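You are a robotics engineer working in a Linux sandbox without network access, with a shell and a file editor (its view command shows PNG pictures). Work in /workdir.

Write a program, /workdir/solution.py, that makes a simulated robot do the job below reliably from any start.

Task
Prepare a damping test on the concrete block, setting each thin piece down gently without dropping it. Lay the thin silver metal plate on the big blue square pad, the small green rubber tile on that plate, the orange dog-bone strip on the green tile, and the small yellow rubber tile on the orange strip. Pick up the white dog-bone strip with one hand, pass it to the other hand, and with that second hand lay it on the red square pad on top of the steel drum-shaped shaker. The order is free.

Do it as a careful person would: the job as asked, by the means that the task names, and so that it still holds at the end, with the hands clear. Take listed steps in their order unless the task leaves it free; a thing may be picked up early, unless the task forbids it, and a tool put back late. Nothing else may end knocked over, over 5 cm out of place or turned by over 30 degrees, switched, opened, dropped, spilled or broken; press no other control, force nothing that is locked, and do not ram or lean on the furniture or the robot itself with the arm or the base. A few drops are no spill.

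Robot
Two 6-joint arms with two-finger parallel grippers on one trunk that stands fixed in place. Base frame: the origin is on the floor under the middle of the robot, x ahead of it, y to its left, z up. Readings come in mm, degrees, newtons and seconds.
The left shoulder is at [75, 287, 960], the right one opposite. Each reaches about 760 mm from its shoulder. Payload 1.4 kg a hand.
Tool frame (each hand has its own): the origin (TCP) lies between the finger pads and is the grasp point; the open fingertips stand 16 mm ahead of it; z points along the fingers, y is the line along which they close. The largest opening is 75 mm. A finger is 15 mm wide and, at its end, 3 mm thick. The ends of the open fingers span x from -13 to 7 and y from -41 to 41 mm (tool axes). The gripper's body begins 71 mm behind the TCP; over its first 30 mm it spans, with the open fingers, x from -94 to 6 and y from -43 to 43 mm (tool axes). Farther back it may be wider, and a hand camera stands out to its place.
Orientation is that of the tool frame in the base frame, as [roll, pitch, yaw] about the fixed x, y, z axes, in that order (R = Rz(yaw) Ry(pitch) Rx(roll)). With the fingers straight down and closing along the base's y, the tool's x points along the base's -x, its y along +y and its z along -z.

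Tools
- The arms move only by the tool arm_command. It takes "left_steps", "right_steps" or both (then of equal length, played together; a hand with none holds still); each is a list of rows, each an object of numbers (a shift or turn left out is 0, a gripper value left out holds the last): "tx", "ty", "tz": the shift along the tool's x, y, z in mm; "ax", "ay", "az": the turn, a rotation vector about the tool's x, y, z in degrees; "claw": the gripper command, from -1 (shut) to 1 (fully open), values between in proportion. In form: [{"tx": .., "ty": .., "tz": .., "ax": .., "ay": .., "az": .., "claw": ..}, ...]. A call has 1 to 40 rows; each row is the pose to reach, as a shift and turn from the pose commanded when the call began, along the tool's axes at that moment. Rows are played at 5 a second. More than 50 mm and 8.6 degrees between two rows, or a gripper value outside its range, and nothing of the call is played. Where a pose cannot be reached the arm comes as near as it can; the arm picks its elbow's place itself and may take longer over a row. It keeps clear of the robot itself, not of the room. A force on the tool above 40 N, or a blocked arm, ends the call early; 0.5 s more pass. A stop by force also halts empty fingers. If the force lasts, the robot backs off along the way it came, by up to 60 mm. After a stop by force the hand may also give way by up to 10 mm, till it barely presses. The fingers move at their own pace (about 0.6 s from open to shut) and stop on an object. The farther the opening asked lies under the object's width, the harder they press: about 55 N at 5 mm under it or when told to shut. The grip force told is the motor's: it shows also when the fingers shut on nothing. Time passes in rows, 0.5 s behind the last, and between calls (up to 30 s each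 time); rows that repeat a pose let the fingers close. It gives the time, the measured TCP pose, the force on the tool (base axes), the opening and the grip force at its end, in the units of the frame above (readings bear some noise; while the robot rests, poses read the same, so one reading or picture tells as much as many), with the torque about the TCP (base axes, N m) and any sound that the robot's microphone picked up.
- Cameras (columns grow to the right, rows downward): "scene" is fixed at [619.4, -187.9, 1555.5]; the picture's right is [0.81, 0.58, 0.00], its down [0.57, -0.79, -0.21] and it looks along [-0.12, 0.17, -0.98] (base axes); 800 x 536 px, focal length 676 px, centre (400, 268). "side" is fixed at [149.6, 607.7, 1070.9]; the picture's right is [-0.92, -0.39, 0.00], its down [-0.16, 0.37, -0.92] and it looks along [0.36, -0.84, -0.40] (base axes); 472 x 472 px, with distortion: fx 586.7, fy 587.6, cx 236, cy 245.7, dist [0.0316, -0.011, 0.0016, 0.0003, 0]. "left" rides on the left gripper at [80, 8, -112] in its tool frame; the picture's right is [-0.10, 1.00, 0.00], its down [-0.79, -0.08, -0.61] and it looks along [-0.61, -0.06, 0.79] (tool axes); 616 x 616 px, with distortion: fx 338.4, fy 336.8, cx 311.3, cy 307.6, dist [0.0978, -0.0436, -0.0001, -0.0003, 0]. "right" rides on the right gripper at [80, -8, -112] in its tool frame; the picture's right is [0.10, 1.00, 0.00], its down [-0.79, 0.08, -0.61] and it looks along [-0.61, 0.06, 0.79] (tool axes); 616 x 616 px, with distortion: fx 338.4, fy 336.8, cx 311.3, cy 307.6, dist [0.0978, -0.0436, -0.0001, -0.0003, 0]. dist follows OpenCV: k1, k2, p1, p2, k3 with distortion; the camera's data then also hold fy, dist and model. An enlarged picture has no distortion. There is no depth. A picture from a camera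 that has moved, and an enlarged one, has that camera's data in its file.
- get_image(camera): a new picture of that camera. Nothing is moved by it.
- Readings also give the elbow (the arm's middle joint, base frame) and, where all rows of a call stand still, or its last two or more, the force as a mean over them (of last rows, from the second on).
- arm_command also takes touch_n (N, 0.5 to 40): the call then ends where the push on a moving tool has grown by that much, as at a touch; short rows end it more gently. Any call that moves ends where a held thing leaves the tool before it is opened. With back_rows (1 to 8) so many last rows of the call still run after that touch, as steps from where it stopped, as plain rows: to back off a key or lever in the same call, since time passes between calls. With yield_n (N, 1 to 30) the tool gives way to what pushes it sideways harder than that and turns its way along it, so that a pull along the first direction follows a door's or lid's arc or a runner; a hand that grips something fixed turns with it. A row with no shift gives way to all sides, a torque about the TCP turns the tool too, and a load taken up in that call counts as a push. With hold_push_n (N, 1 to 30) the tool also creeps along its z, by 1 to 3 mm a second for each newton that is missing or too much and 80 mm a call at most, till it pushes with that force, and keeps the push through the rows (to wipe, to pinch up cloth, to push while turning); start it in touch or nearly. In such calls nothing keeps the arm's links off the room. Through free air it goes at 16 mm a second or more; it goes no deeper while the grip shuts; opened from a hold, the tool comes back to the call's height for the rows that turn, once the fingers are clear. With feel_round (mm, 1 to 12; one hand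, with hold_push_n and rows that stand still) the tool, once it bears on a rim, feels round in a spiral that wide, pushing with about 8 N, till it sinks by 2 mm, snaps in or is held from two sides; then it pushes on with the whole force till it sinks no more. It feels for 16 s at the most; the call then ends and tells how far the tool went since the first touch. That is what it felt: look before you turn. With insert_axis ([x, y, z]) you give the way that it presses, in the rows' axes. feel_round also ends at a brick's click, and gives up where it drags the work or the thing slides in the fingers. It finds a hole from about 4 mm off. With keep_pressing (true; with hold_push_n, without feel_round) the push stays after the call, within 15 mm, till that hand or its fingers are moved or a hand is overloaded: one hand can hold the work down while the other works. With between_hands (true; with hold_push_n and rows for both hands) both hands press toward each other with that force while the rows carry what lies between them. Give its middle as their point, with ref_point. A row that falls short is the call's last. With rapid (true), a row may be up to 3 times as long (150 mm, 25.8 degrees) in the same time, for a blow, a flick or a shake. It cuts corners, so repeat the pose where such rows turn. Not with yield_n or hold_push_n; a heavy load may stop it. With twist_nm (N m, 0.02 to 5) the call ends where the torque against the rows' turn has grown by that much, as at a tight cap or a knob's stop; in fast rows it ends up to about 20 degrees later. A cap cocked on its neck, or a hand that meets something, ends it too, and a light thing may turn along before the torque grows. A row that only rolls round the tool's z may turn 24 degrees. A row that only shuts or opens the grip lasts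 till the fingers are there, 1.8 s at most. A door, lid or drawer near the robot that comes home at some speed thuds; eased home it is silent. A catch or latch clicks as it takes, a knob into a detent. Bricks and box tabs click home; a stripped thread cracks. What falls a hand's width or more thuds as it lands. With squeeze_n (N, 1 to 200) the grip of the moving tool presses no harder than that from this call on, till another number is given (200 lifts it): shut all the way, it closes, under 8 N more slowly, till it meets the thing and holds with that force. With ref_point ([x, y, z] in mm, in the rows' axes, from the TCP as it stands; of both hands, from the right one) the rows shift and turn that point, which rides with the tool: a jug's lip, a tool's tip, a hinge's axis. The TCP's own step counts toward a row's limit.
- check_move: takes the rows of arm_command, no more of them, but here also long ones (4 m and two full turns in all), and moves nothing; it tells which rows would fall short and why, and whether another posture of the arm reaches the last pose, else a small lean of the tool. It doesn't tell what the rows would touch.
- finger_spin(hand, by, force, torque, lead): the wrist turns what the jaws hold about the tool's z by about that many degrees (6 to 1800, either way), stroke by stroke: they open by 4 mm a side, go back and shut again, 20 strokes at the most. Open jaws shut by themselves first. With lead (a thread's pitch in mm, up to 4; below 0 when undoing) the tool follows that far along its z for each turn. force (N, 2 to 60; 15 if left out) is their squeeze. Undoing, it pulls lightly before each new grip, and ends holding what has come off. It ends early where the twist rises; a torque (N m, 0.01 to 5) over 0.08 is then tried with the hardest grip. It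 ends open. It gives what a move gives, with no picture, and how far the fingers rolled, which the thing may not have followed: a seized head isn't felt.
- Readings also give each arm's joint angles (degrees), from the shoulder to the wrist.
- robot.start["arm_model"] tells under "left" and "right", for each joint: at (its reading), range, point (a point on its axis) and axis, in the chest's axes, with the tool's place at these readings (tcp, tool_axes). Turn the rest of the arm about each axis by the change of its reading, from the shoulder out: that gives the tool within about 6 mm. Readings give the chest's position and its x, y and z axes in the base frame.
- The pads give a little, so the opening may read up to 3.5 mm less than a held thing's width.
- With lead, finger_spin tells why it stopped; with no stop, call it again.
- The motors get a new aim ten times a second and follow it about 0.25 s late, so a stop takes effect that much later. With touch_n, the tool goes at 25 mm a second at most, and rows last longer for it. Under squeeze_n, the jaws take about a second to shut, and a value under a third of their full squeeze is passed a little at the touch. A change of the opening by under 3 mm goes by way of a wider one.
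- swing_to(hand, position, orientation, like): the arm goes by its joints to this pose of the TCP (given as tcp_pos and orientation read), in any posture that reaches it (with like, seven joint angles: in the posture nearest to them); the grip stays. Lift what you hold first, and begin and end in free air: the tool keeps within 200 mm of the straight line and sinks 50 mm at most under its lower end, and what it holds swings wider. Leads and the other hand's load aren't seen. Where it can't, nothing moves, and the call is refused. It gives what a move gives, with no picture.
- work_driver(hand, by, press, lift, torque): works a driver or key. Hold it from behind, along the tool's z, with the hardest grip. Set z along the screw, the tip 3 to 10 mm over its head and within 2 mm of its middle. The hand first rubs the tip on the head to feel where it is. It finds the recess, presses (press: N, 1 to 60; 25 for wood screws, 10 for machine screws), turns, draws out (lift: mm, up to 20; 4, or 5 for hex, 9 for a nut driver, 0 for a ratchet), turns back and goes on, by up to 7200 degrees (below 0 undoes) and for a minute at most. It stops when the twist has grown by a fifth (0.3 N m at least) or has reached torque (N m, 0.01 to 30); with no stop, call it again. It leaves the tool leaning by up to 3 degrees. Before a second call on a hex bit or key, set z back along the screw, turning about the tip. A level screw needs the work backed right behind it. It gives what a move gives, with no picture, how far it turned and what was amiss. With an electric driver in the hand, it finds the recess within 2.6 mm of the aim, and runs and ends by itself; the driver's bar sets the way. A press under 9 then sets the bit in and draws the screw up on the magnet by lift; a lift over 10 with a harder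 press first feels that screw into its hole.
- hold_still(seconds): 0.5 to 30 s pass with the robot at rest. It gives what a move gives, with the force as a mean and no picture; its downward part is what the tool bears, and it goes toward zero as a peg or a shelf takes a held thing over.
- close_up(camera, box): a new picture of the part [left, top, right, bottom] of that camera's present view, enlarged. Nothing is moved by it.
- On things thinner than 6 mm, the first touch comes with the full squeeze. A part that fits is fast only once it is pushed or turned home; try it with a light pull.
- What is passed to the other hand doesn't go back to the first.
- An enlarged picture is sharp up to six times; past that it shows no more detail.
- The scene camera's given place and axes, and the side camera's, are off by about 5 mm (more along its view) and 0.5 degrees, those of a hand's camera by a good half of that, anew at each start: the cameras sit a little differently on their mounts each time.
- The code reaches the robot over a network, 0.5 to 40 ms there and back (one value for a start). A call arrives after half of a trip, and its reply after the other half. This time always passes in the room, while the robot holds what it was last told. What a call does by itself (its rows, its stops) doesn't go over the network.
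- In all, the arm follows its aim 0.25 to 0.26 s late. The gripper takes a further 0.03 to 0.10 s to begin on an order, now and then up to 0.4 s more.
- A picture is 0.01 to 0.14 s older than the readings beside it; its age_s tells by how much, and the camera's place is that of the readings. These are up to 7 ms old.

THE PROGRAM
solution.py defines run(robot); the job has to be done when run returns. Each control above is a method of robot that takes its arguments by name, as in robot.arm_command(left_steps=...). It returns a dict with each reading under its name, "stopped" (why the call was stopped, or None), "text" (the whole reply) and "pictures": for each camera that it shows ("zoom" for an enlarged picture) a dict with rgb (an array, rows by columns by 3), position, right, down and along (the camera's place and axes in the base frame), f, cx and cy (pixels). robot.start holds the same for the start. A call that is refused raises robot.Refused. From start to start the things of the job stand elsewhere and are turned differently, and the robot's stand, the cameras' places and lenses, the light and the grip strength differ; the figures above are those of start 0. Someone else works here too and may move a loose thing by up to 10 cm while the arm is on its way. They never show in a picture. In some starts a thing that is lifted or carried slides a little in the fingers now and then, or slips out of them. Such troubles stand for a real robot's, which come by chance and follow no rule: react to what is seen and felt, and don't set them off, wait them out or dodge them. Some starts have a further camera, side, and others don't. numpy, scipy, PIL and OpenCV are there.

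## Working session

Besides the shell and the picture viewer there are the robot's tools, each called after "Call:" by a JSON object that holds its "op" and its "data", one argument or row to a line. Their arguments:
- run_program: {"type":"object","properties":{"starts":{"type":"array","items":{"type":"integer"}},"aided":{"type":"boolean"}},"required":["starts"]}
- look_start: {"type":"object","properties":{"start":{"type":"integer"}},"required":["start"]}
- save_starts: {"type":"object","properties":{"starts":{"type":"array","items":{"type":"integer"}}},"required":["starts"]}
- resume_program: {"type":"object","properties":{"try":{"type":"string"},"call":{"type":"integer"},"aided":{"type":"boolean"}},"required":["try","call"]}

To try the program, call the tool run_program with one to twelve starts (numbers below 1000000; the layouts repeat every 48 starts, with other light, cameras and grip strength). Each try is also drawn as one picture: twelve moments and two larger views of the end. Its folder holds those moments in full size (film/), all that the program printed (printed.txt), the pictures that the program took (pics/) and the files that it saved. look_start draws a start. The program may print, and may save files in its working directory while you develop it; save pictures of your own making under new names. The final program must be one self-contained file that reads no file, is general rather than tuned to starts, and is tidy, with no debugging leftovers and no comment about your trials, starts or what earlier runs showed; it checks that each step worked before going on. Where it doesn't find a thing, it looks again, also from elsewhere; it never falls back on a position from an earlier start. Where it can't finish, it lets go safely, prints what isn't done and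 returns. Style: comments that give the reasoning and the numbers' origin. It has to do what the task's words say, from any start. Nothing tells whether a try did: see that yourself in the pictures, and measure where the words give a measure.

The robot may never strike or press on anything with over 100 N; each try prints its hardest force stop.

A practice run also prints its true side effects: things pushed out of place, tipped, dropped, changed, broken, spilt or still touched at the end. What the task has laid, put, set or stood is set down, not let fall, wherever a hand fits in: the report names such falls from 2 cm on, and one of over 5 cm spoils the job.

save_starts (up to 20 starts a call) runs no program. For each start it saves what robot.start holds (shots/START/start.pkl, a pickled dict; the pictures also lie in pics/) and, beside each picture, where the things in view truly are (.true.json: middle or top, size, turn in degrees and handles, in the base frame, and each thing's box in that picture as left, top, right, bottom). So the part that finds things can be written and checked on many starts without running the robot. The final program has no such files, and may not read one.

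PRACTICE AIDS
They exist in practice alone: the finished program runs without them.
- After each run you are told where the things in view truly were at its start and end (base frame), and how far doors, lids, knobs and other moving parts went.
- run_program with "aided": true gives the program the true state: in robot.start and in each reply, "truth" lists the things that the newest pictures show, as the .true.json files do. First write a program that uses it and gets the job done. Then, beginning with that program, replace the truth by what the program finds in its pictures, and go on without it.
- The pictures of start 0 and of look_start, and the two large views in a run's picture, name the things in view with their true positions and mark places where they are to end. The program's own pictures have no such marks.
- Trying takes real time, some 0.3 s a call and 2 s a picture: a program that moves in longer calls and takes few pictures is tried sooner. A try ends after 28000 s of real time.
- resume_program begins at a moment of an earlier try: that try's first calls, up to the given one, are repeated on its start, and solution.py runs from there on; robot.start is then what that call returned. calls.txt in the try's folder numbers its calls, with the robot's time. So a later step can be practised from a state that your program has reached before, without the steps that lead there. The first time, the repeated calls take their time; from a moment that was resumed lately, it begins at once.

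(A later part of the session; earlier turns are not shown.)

```bash
cd /workdir; cat src/p1_model.py
```

```text
import cv2
import numpy as np
from scipy.spatial.transform import Rotation

# ----------------------------------------------------------------------------
# Poses (4 x 4 matrices, mm; angles in degrees unless named otherwise)
# ----------------------------------------------------------------------------
inv = np.linalg.inv
norm = np.linalg.norm


def pose(p=(0, 0, 0), R=None):
    p = np.asarray(p, float)
    lead = p.shape[:-1] if R is None else np.broadcast_shapes(p.shape[:-1], np.shape(R)[:-2])
    M = np.zeros(lead + (4, 4))
    M[..., :3, :3] = np.eye(3) if R is None else R
    M[..., :3, 3] = p
    M[..., 3, 3] = 1
    return M


def turn(axis, angle):
    """Rotation about the x (0), y (1) or z (2) axis; the angle may be an array."""
    a = np.radians(angle)
    i, j = (axis + 1) % 3, (axis + 2) % 3
    M = np.zeros(np.shape(a) + (4, 4))
    M[..., axis, axis] = M[..., 3, 3] = 1
    M[..., i, i] = M[..., j, j] = np.cos(a)
    M[..., j, i] = np.sin(a)
    M[..., i, j] = -np.sin(a)
    return M


def flat(x, y, z, yaw):
    return pose((x, y, z)) @ turn(2, yaw)


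def yaw_of(M):
    return np.degrees(np.arctan2(M[..., 1, 0], M[..., 0, 0]))


def wrap(a, period=360):
    return (a + period / 2) % period - period / 2


def apply(M, points):
    return np.asarray(points, float) @ np.swapaxes(M[..., :3, :3], -1, -2) + \
        (M[..., None, :3, 3] if M.ndim > 2 else M[:3, 3])


def twist(v):
    """Pose from a shift (mm) and a rotation vector (degrees)."""
    v = np.asarray(v, float)
    return pose(v[..., :3], Rotation.from_rotvec(v[..., 3:], degrees=True).as_matrix())


def untwist(M):
    return np.concatenate([M[..., :3, 3], Rotation.from_matrix(M[..., :3, :3]).as_rotvec(degrees=True)], -1)


def raised(M, dz):
    return pose((0, 0, dz)) @ M


# ----------------------------------------------------------------------------
# The arms. Lengths are those of robot.start["arm_model"], turned to the zero
# posture. Joints here: azimuth, shoulder, elbow, wrist pitch, wrist yaw, roll.
# ----------------------------------------------------------------------------
YAW_AXIS = {"left": (60, 300, 960), "right": (60, -300, 960)}
UPPER, FORE, WRIST, HAND = 264.0, (245.0, 60.0), 74.0, (166.3, 44.0)
# The elbow is straight at 13.8 degrees, so its range is cut off before that.
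Q_MIN = np.array([-140, -88, 18, -88, -88, -118.0])
Q_MAX = np.array([140, 118, 175, 88, 88, 118.0])
FLANGE_TO_TCP = pose((HAND[0], 0, -HAND[1])) @ turn(1, 90)


def frames(side, q):
    """Shoulder, elbow, wrist pitch, wrist yaw and tool frames for joints q (..., 6)."""
    q = np.asarray(q, float)
    shoulder = pose(YAW_AXIS[side]) @ turn(2, q[..., 0]) @ pose((20, 0, 0)) @ turn(1, q[..., 1])
    elbow = shoulder @ pose((0, 0, UPPER)) @ turn(1, q[..., 2] - 90)
    pitch = elbow @ pose((FORE[0], 0, FORE[1])) @ turn(1, q[..., 3])
    yaw = pitch @ pose((WRIST, 0, 0)) @ turn(2, q[..., 4])
    return shoulder, elbow, pitch, yaw, yaw @ turn(0, q[..., 5]) @ FLANGE_TO_TCP


def forward(side, q):
    return frames(side, q)[-1]


def inverse(side, tool):
    """Elbow-up joints for tool poses (..., 4, 4). Out of reach gives an elbow below its range."""
    F = tool @ inv(FLANGE_TO_TCP)
    p = F[..., :3, 3] - YAW_AXIS[side]
    azimuth = np.degrees(np.arctan2(p[..., 1], p[..., 0]))
    R = turn(2, -azimuth) @ F
    pitch = np.arctan2(-R[..., 2, 0], R[..., 0, 0])
    pitch = np.where(pitch < -np.pi / 2, pitch + 2 * np.pi, pitch)
    yaw = np.degrees(np.arcsin(np.clip(R[..., 1, 0], -1, 1)))
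    roll = np.degrees(np.arctan2(-R[..., 1, 2], R[..., 1, 1]))
    roll = turn(2, -yaw) @ turn(1, -np.degrees(pitch)) @ R
    roll = np.degrees(np.arctan2(roll[..., 2, 1], roll[..., 1, 1]))
    r = np.hypot(p[..., 0], p[..., 1]) - 20 - WRIST * np.cos(pitch)
    z = p[..., 2] + WRIST * np.sin(pitch)
    fore, crank = np.hypot(*FORE), np.degrees(np.arctan2(FORE[1], FORE[0]))
    bend = np.arccos(np.clip((r * r + z * z - UPPER ** 2 - fore ** 2) / (2 * UPPER * fore), -1, 1))
    shoulder = np.degrees(np.arctan2(r, z) - np.arctan2(fore * np.sin(bend), UPPER + fore * np.cos(bend)))
    elbow = np.degrees(bend) + crank
    return np.stack([azimuth, shoulder, elbow, np.degrees(pitch) - shoulder - elbow + 90, yaw, roll], -1)


def joint_room(q):
    """Degrees left to the nearest joint limit."""
    return np.minimum(q - Q_MIN, Q_MAX - q).min(-1)


def beads(a, b, radius, n):
    return np.c_[np.linspace(a, b, n), np.full(n, radius)]


# The robot as spheres (x, y, z, radius), measured in side views of the arm.
# A finger is a wedge: its outline in the tool's x and z, 3 mm thick at the tip
# and 24 mm at the root.
FINGER_OUTLINE = np.array([(7, 16), (-4, 16), (-15, 4), (-30, -13), (-52, -31), (-94, -52), (-94, -71), (7, -71)], float)
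TIP = np.array([7.0, 0.0, 16.0])  # the fingers' lowest corner whenever the hand leans forward
FINGER_POINTS = np.array([(6, 15), (-3, 15), (5, 7), (-10, 7), (4, -2), (-18, -2), (3, -13), (-12, -13), (-27, -14),
                          (1, -27), (-20, -25), (-38, -26), (-1, -42), (-27, -42), (-50, -37), (-63, -44), (-75, -50),
                          (-86, -58), (-3, -60), (-30, -60), (-60, -60)], float)
PALM = np.vstack([beads((x, -36, -82), (x, 36, -82), 11, 6) for x in (-84, -64, -44, -24, -4)] +
                 [beads((-44, 0, -110), (-44, 0, -170), 30, 4), beads((-15, 0, -121), (65, 0, -121), 9, 7),
                  [(86, 0, -120, 21), (-80, 0, -110, 18)]])
LINKS = (beads((0, 0, 0), (0, 0, UPPER), 42, 6),
         np.vstack([beads((30, 0, 45), (FORE[0], 0, FORE[1]), 38, 7)]),
         np.vstack([[(0, 0, 0, 44), (30, 0, 35, 36)], beads((WRIST, 0, 40), (WRIST, 0, 60), 35, 2)]))


def finger_spheres(opening):
    half = (3 + (16 - FINGER_POINTS[:, 1]) * 21 / 73) / 2
    return np.vstack([np.c_[FINGER_POINTS[:, 0], s * (opening / 2 + half), FINGER_POINTS[:, 1], half] for s in (-1, 1)])


def arm_spheres(side, q, opening, load=None):
    """Centres (..., n, 3) and radii of one arm: the fingers first, then the load (spheres in tool axes) last."""
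    F = frames(side, q)
    parts = [(F[4], finger_spheres(opening)), (F[4], PALM), (F[2], LINKS[2]), (F[1], LINKS[1]), (F[0], LINKS[0])]
    if load is not None:
        parts.append((F[4], load))
    return np.concatenate([apply(M, s[:, :3]) for M, s in parts], -2), np.concatenate([s[:, 3] for _, s in parts])


N_FINGER = 2 * len(FINGER_POINTS)
N_HAND = N_FINGER + len(PALM) + len(LINKS[2])


class Solid:
    """An upright box (three half sizes) or cylinder (radius, half height)."""

    def __init__(self, place, half):
        self.place, self.half = place, np.array(half, float)

    def moved(self, M):
        return Solid(M @ self.place, self.half)

    def distance(self, points):
        p = np.abs((points - self.place[:3, 3]) @ self.place[:3, :3])
        if len(self.half) == 2:
            p = np.stack([np.hypot(p[..., 0], p[..., 1]), p[..., 2]], -1)
        d = p - self.half
        return np.sqrt((np.maximum(d, 0) ** 2).sum(-1)) + np.minimum(d.max(-1), 0)


def box(x, y, z, yaw=0.0):
    ranges = np.array([x, y, z], float)
    return Solid(turn(2, yaw) @ pose(ranges.mean(1)), (ranges[:, 1] - ranges[:, 0]) / 2)


def drum(radius, z):
    return Solid(pose((0, 0, np.mean(z))), (radius, (z[1] - z[0]) / 2))


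TRUNK = [box((-65, 172), (-422, 422), (830, 893)), drum(75, (0, 830)), drum(60, (893, 1500))]

# ----------------------------------------------------------------------------
# The fixed rig in the bench frame: origin on the floor under the shaker's
# axis, x along its side plates away from the controls, y to the left. Sizes
# were measured in top views of the rig. Where the rig stands is found anew.
# ----------------------------------------------------------------------------
BLOCK_TOP, BOARD_TOP, TABLE_TOP = 550.0, 572.0, 886.0
BLOCK = box((-253, 283), (-546, 292), (0, BLOCK_TOP), -1.9)
BOARD = box((-135, 135), (-172.5, 172.5), (BLOCK_TOP, BOARD_TOP))
SHAKER = [box((-108, 108), (118, 131), (BOARD_TOP, 875)), box((-108, 108), (-131, -118), (BOARD_TOP, 875)),
          box((-108, 108), (-131, 131), (BOARD_TOP, 586)), drum(107, (600, 864)), drum(36, (864, TABLE_TOP)),
          box((-13, 13), (-143, 143), (741, 767))]
BLOWER = box((170, 285), (10, 170), (BLOCK_TOP, 650), -1.9)
NEIGHBOURS = [BLOWER,
              box((-235, -5), (-535, -275), (BLOCK_TOP, 730), -1.9),   # sweep controller
              box((125, 185), (-440, -255), (BLOCK_TOP, 730), -1.9),   # sensor posts
              box((15, 290), (185, 1200), (945, 1010), -1.9),          # wing of the model aircraft
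              box((-290, 300), (730, 1400), (0, 660), -1.9)]           # the second block and what stands on it
```

```bash
cd /workdir; cat src/p2_plan.py
```

```text
# ----------------------------------------------------------------------------
# The pieces. A piece's frame sits in the middle of its underside, x along it.
# ----------------------------------------------------------------------------
SIZE = {"plate": (60, 30, 2), "blue": (70, 70, 20), "red": (70, 70, 20), "green": (44, 44, 16),
        "yellow": (44, 44, 16), "orange": (120, 24, 6), "white": (120, 24, 6)}
STRIPS = ("orange", "white")
TAB_FROM, NECK_TO, NECK_WIDTH = 36.0, 26.4, 8.0  # the dog-bone's outline, from its middle
GOAL = {"plate": "blue", "green": "plate", "orange": "green", "yellow": "orange", "white": "red"}
OTHER = {"left": "right", "right": "left"}
HOVER = 55.0  # height from which a piece is looked at and approached


def piece_solids(name, M):
    half = np.array(SIZE[name]) / 2
    if name not in STRIPS:
        return [Solid(M @ pose((0, 0, half[2])), half)]
    return [Solid(M @ pose((0, 0, 3)), (60, NECK_WIDTH / 2, 3))] + \
        [Solid(M @ pose((s * 45, 0, 3)), (15, 12, 3)) for s in (-1, 1)]


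def piece_spheres(name, M):
    """The piece as small spheres, for a load in the hand."""
    x, y, z = np.array(SIZE[name]) / 2
    r = min(z, 5)
    points = [(a, b, z) for a in np.linspace(r - x, x - r, 5) for b in (r - y, y - r)]
    return np.c_[apply(M, points), np.full(len(points), r)]


class World:
    """What is known to stand where, in the base frame."""

    def __init__(self, bench, pieces):
        self.bench, self.pieces = bench, dict(pieces)
        self.block, self.board = BLOCK.moved(bench), BOARD.moved(bench)
        self.rig = [s.moved(bench) for s in SHAKER + NEIGHBOURS]

    def changed(self, **pieces):
        return World(self.bench, {n: M for n, M in {**self.pieces, **pieces}.items() if M is not None})

    def top(self, name):
        return self.pieces[name] @ pose((0, 0, SIZE[name][2]))

    def gaps(self, side, q, opening, load=None, skip=(), other=None):
        """Least distances for joints q (n, 6): of the arm from the rig, the trunk and the other arm
        (spheres); of fingers and load from low things; of the rest of the hand from low things
        and the block; of fingers and load from the block."""
        C, r = arm_spheres(side, q, opening, load)
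        C = C.astype(np.float32)
        fine = np.arange(len(r)) < N_FINGER
        if load is not None:
            fine[-len(load):] = True

        def nearest(solids):
            d = np.full(C.shape[:2], 99.0)
            for s in solids:
                # Nothing of an arm lies more than 130 mm from one of these few spheres.
                rows = s.distance(C[:, N_FINGER + 14::9]).min(1) < 230
                if rows.any():
                    d[rows] = np.minimum(d[rows], s.distance(C[rows]) - r)
            return d

        rig = nearest(self.rig).min(1)
        rig = np.minimum(rig, nearest(TRUNK)[:, :N_HAND + len(LINKS[1])].min(1))
        if other is not None:
            rig = np.minimum(rig, sphere_gap((C, r), other))
        low = nearest([self.board] + [s for n, M in self.pieces.items() if n not in skip for s in piece_solids(n, M)])
        block = nearest([self.block])
        return rig, low[:, fine].min(1), np.minimum(low, block)[:, ~fine].min(1), block[:, fine].min(1)


def sphere_gap(a, b):
    (A, ra), (B, rb) = a, b
    A, B = A.astype(np.float32), B.astype(np.float32)
    d2 = (A * A).sum(-1)[..., :, None] + (B * B).sum(-1)[..., None, :] - 2 * A @ np.swapaxes(B, -1, -2)
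    return (np.sqrt(np.maximum(d2, 0)) - (ra[:, None] + rb).astype(np.float32)).min((-1, -2))


# ----------------------------------------------------------------------------
# Grasps. A margin of 1 is ample: 15 mm from the rig, 5 mm between a finger and
# a low thing, 10 mm under the camera and 12 degrees to every joint limit. The
# camera puts the fingertips within about 2 mm and the hand within 1 degree.
# ----------------------------------------------------------------------------
def margin(world, side, tool, opening, load=None, skip=(), rises=(0, 20, HOVER)):
    """Margin of tool poses (n, 4, 4) and of the way straight up from them."""
    worst = np.ones(len(tool))
    for dz in rises:
        q = inverse(side, raised(tool, dz))
        worst = np.minimum(worst, joint_room(q) / 12)
        live = worst > 0
        if live.any():
            rig, fine, body, _ = world.gaps(side, q[live], opening, load, skip)
            worst[live] = np.minimum.reduce([worst[live], rig / 15, fine / 5, body / 10])
    return worst


def grip_pose(heading, along, height, tilt, lean=0.0, skew=0.0):
    """Tool pose in a piece's frame. The fingers close across the heading, their tips `along` it from
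    the middle and `height` over the underside; the hand tilts forward, leans sideways, and is skewed."""
    along, height, tilt = np.broadcast_arrays(along, height, tilt)
    height = height + 5 * np.abs(np.sin(np.radians(tilt)))  # the tip is 10 mm long
    return turn(2, heading) @ pose(np.stack([along, 0 * along, height], -1)) @ turn(2, skew) @ turn(0, lean) \
        @ turn(1, 180 - tilt) @ pose((-2, 0, -16))


class Grasp:
    """One way to hold a piece. A leaning or skewed hand turns the piece square as it shuts."""

    def __init__(self, name, heading, along, tilt, lean=0.0, skew=0.0):
        self.name, self.heading, self.along, self.tilt, self.lean, self.skew = name, heading, along, tilt, lean, skew
        self.width = SIZE[name][1 if heading % 180 == 0 else 0]
        if name in STRIPS and abs(along) < NECK_TO:
            self.width = NECK_WIDTH
        self.opening = min(self.width + 13, 75)
        # Thin pieces are taken with the tips on the block, tiles with the tips well above their underside.
        self.height = 4.0 if SIZE[name][2] > 10 else 0.0
        self.cost = abs(lean) / 70 + abs(skew) / 100 + 0.25 * (self.width > 50)
        if name == "plate":
            self.cost += abs(tilt) / 150  # upright tips bear on the 2 mm edge with their whole length
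        else:
            self.cost += abs(tilt - 15) / 400
        if name in STRIPS:
            self.cost += 0.04 * (abs(along) > 50)
        else:
            self.cost += abs(along) / 100

    def key(self):
        return self.along, self.tilt, self.heading % 180 if self.name == "plate" else 0

    def lift(self):
        """How far the middle between the tips rises when the lower tip of a leaning hand is on the block."""
        return (self.opening / 2 + 3) * abs(np.sin(np.radians(self.lean)))

    def tool(self):
        return grip_pose(self.heading, self.along, self.height + self.lift(), self.tilt, self.lean, self.skew)

    def hold(self):
        """The piece in tool axes once it is held."""
        return inv(grip_pose(self.heading, self.along, self.height, self.tilt))


def grasp_choices(name):
    tilts = np.arange(-20, 61, 5.0)
    if name not in STRIPS:
        return [Grasp(name, h, a, t, 0, k) for h in (0, 90, 180, 270) for a in (0, -7, 7) for t in tilts
                for k in (0, -10, 10)]
    # A lean of 16 degrees on the neck, or 8 on a tab, leaves the upper finger 3 of the 6 mm to bear on.
    return [Grasp(name, h, a, t, lean, k) for h in (0, 180) for a in (-53, -47, -16, -8, 0, 8, 16, 47, 53)
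            for t in tilts for lean in ((0, -8, 8, -16, 16) if abs(a) < NECK_TO else (0, -8, 8))
            for k in (0, -10, 10, -20, 20)]


def ranked_picks(world, name, side, shunned=()):
    """The best pick for each way of holding the piece, as (score, grasp), best first."""
    grasps = [g for g in grasp_choices(name) if (side, g.heading) + g.key() not in shunned]
    H, A, Z, T, L, K, cost, opening = np.array([(g.heading, g.along, g.height + g.lift(), g.tilt, g.lean, g.skew,
                                                 g.cost, g.opening) for g in grasps]).T
    tools = world.pieces[name] @ grip_pose(H, A, Z, T, L, K)
    score = np.minimum(joint_room(inverse(side, tools)) / 12, 1) - cost
    best = {}
    order = [i for i in np.argsort(-score) if score[i] > -0.3]
    for start in range(0, len(order), 300):
        chunk = np.array([i for i in order[start:start + 300] if score[i] > best.get(grasps[i].key(), (-9,))[0]], int)
        if best and score[order[start]] < max(s for s, _ in best.values()) - 0.35:
            break
        for w in np.unique(opening[chunk]):
            ids = chunk[opening[chunk] == w]
            for i, m in zip(ids, margin(world, side, tools[ids], w, skip=(name,))):
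                if m > 0.15 and m - cost[i] > best.get(grasps[i].key(), (-9,))[0]:
                    best[grasps[i].key()] = (m - cost[i], grasps[i])
    return sorted(best.values(), key=lambda e: -e[0])


def ranked_lays(world, name, side, hold, width, spot):
    """Ways to lay a held piece on a spot, as (score, pose of the piece), best first."""
    yaws = np.arange(0, 360, 10.0)
    # A strip may lie a little short of the red pad's middle where the arm reaches no farther.
    shorts = (0, 8, 16, 22) if name == "white" and spot[2, 3] > TABLE_TOP else (0,)
    lays = []
    for short in shorts:
        places = pose(spot[:3, 3]) @ turn(2, yaws) @ pose((short * np.sign(inv(hold)[0, 3]), 0, 0))
        tools = places @ inv(hold)
        under = [n for n, M in world.pieces.items()
                 if norm(M[:2, 3] - spot[:2, 3]) < 25 and M[2, 3] < spot[2, 3] and n in GOAL.values()]
        m = margin(world, side, tools, width + 10, piece_spheres(name, hold), skip=[name] + under)
        m -= short / 80 + np.abs(inverse(side, tools)[:, 5]) / 1500
        lays += [(s, M) for s, M in zip(m, places) if s > 0]
        if lays and max(s for s, _ in lays) > 0.8:
            break
    return sorted(lays, key=lambda e: -e[0])


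def plan_move(world, name, shunned=()):
    """Best (score, side, grasp) to take a piece to its goal with one hand, or None."""
    best = None
    picks = [(s, side, g) for side in OTHER for s, g in ranked_picks(world, name, side, shunned)]
    for score, side, g in sorted(picks, key=lambda e: -e[0]):
        if best and score <= best[0]:
            break
        lays = ranked_lays(world, name, side, g.hold(), g.width, world.top(GOAL[name]))
        if lays:
            score -= 1 - lays[0][0]
            if not best or score > best[0]:
                best = (score, side, g)
    return best


# ----------------------------------------------------------------------------
# The handover
# ----------------------------------------------------------------------------
BACK_OFF = 45.0  # a hand comes to the strip, and leaves it, along its fingers from this far


def second_grasps(world, side):
    """Ways of holding the white strip by a tab with which this hand can lay it on the red pad."""
    found = []
    for along in (-48, -54):
        for tilt in np.arange(20, 96, 5.0):
            g = Grasp("white", 0, along, tilt)
            lays = ranked_lays(world, "white", side, g.hold(), g.width, world.top("red"))
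            if lays:
                found.append((lays[0][0] - g.cost, along, tilt))
    return found


def plan_handover(world, giver, hold, width, seconds):
    """Best (score, pose of the strip, the taker's grasp) for a strip that the giver holds, or None."""
    taker = OTHER[giver]
    rest = np.array([0, 30, 90, 0, 0, 0.0])
    hand = N_FINGER + len(PALM)

    def hand_spheres(tool, opening):
        C, r = arm_spheres(giver, rest, opening)
        return apply(tool @ inv(forward(giver, rest)), C[:hand]), r[:hand]

    pairs = []
    for score, along, tilt in seconds:
        for heading in (0, 180):
            g = Grasp("white", heading, along, tilt)
            gap = min(sphere_gap(hand_spheres(inv(hold), width + 16), hand_spheres(g.tool() @ pose((0, 0, -d)), 44))
                      for d in (0, BACK_OFF / 2))
            pairs.append((score - max(0, 1 - gap / 18), g))
    # The strip is passed over the block and low, so that it comes to no harm should it slip.
    X, Y, Z, W = [a.ravel() for a in np.meshgrid(np.arange(250, 600, 30.0), np.arange(-270, 271, 30.0),
                                                 (625.0, 665.0, 720.0, 800.0), np.arange(0, 360, 15.0))]
    places = pose(np.c_[X, Y, Z]) @ turn(2, W)
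    inside = -Solid(world.block.place, world.block.half + (0, 0, 2000)).distance(places[:, :3, 3])
    cost = (Z - 625) / 700 + 0.3 * np.clip(1 - inside / 50, 0, 1.5) + np.clip(-inside, 0, 400) / 2000
    room = np.minimum(joint_room(inverse(giver, places @ inv(hold))) / 15, 1)
    best = None
    for pair_score, g in sorted(pairs, key=lambda e: -e[0])[:6]:
        if best and pair_score <= best[0] or pair_score < -0.3:
            break
        bound = np.minimum(room, joint_room(inverse(taker, places @ g.tool())) / 15)
        order = [i for i in np.argsort(cost - bound)[:900] if bound[i] > 0.3]
        for start in range(0, len(order), 100):
            ids = np.array(order[start:start + 100])
            if best and pair_score + bound[ids[0]] - 1 - cost[ids[0]] <= best[0]:
                break
            m, arms = bound[ids], []
            for side, tool, w in ((giver, inv(hold), width + 16), (taker, g.tool(), 44)):
                for d in (BACK_OFF, 0):
                    q = inverse(side, places[ids] @ tool @ pose((0, 0, -d)))
                    m = np.minimum.reduce([m, joint_room(q) / 15] + [x / 22 for x in world.gaps(side, q, w, skip=("white",))])
                arms.append(arm_spheres(side, q, w))
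            for a, b in (arms, arms[::-1]):
                m = np.minimum(m, sphere_gap((a[0][:, hand:], a[1][hand:]), b) / 25)
            i = np.argmax(m - cost[ids])
            if m[i] > 0.3 and (not best or pair_score + m[i] - 1 - cost[ids[i]] > best[0]):
                best = (pair_score + m[i] - 1 - cost[ids[i]], places[ids[i]], g)
    return best


def plan_white(world, shunned=()):
    """Best (score, giver, grasp) for the white strip, or None."""
    best = None
    for giver in OTHER:
        picks = [(s - 0.3 * (g.along > -TAB_FROM), g) for s, g in ranked_picks(world, "white", giver, shunned)]
        seconds = second_grasps(world, OTHER[giver]) if picks else []
        for score, g in sorted(picks, key=lambda e: -e[0])[:8] if seconds else []:
            if best and score + max(seconds)[0] - 1 <= best[0] + 0.05:
                break
            handover = plan_handover(world, giver, g.hold(), g.width, seconds)
            if handover and (not best or score + handover[0] - 1 > best[0]):
                best = (score + handover[0] - 1, giver, g)
    return best


# ----------------------------------------------------------------------------
# Paths: straight legs in (x, y, z, heading, lean, tilt), so a load stays level
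# ----------------------------------------------------------------------------
def to_coordinates(side, tool):
    heading, lean, pitch = Rotation.from_matrix(tool[:3, :3]).as_euler("ZXY", degrees=True)
    azimuth = inverse(side, tool)[0]
    return np.r_[tool[:3, 3], azimuth + wrap(heading - azimuth), lean, wrap(180 - pitch)]


def from_coordinates(c):
    return pose(c[..., :3]) @ turn(2, c[..., 3]) @ turn(0, c[..., 4]) @ turn(1, 180 - c[..., 5])


def path_length(c):
    step = np.diff(c, axis=-2)
    return np.maximum(norm(step[..., :3], axis=-1), 4 * norm(step[..., 3:], axis=-1))


def plan_path(world, side, start, goal, opening, load=None, skip=(), other=None):
    """Corners of a path between two tool poses and its least gap. It keeps 30 mm from everything
    where it can, and otherwise hardly less than its two ends do."""
    a, b = to_coordinates(side, start), to_coordinates(side, goal)
    n = int(np.clip(path_length(np.array([a, b]))[0] / 35, 4, 10))
    t = np.linspace(0, 1, n + 1)[:, None]

    def gaps_along(corners):
        c = np.concatenate([corners[:, i, None] * (1 - t) + corners[:, i + 1, None] * t for i in range(3)], 1)
        q = inverse(side, from_coordinates(c.reshape(-1, 6)))
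        gap = np.minimum.reduce(list(world.gaps(side, q, opening, load, skip, other)) + [joint_room(q) * 4])
        return gap.reshape(len(corners), -1), c

    best = np.linspace(a, b, 4)
    ends = gaps_along(best[None])[0][0, [0, -1]]
    rng = np.random.default_rng(0)
    for spread in (0, 1, 1, 1, .6, .6, .3, .3, .15, 1.5, 1, .5, .3, .15):
        corners = np.repeat(best[None], 1 if spread == 0 else 30, 0)
        shared = rng.normal(size=(len(corners) - 1, 1, 6))
        corners[1:, 1:3] += spread * (shared + 0.7 * rng.normal(size=(len(corners) - 1, 2, 6))) * (50, 50, 45, 12, 2, 7)
        gap, c = gaps_along(corners)
        way = np.c_[np.zeros(len(c)), np.cumsum(path_length(c), 1)]
        wanted = np.minimum(30, np.minimum(ends[0] - 2 + 0.15 * way, ends[1] - 2 + 0.15 * (way[:, -1:] - way)))
        short = np.maximum(wanted - gap, 0)
        i = np.argmin(way[:, -1] + 25 * short.max(1) + 60 * short.mean(1))
        best, least = corners[i], gap[i].min()
        if short[i].max() < (4 if spread != .15 else 12):
            break
    return best, least
```

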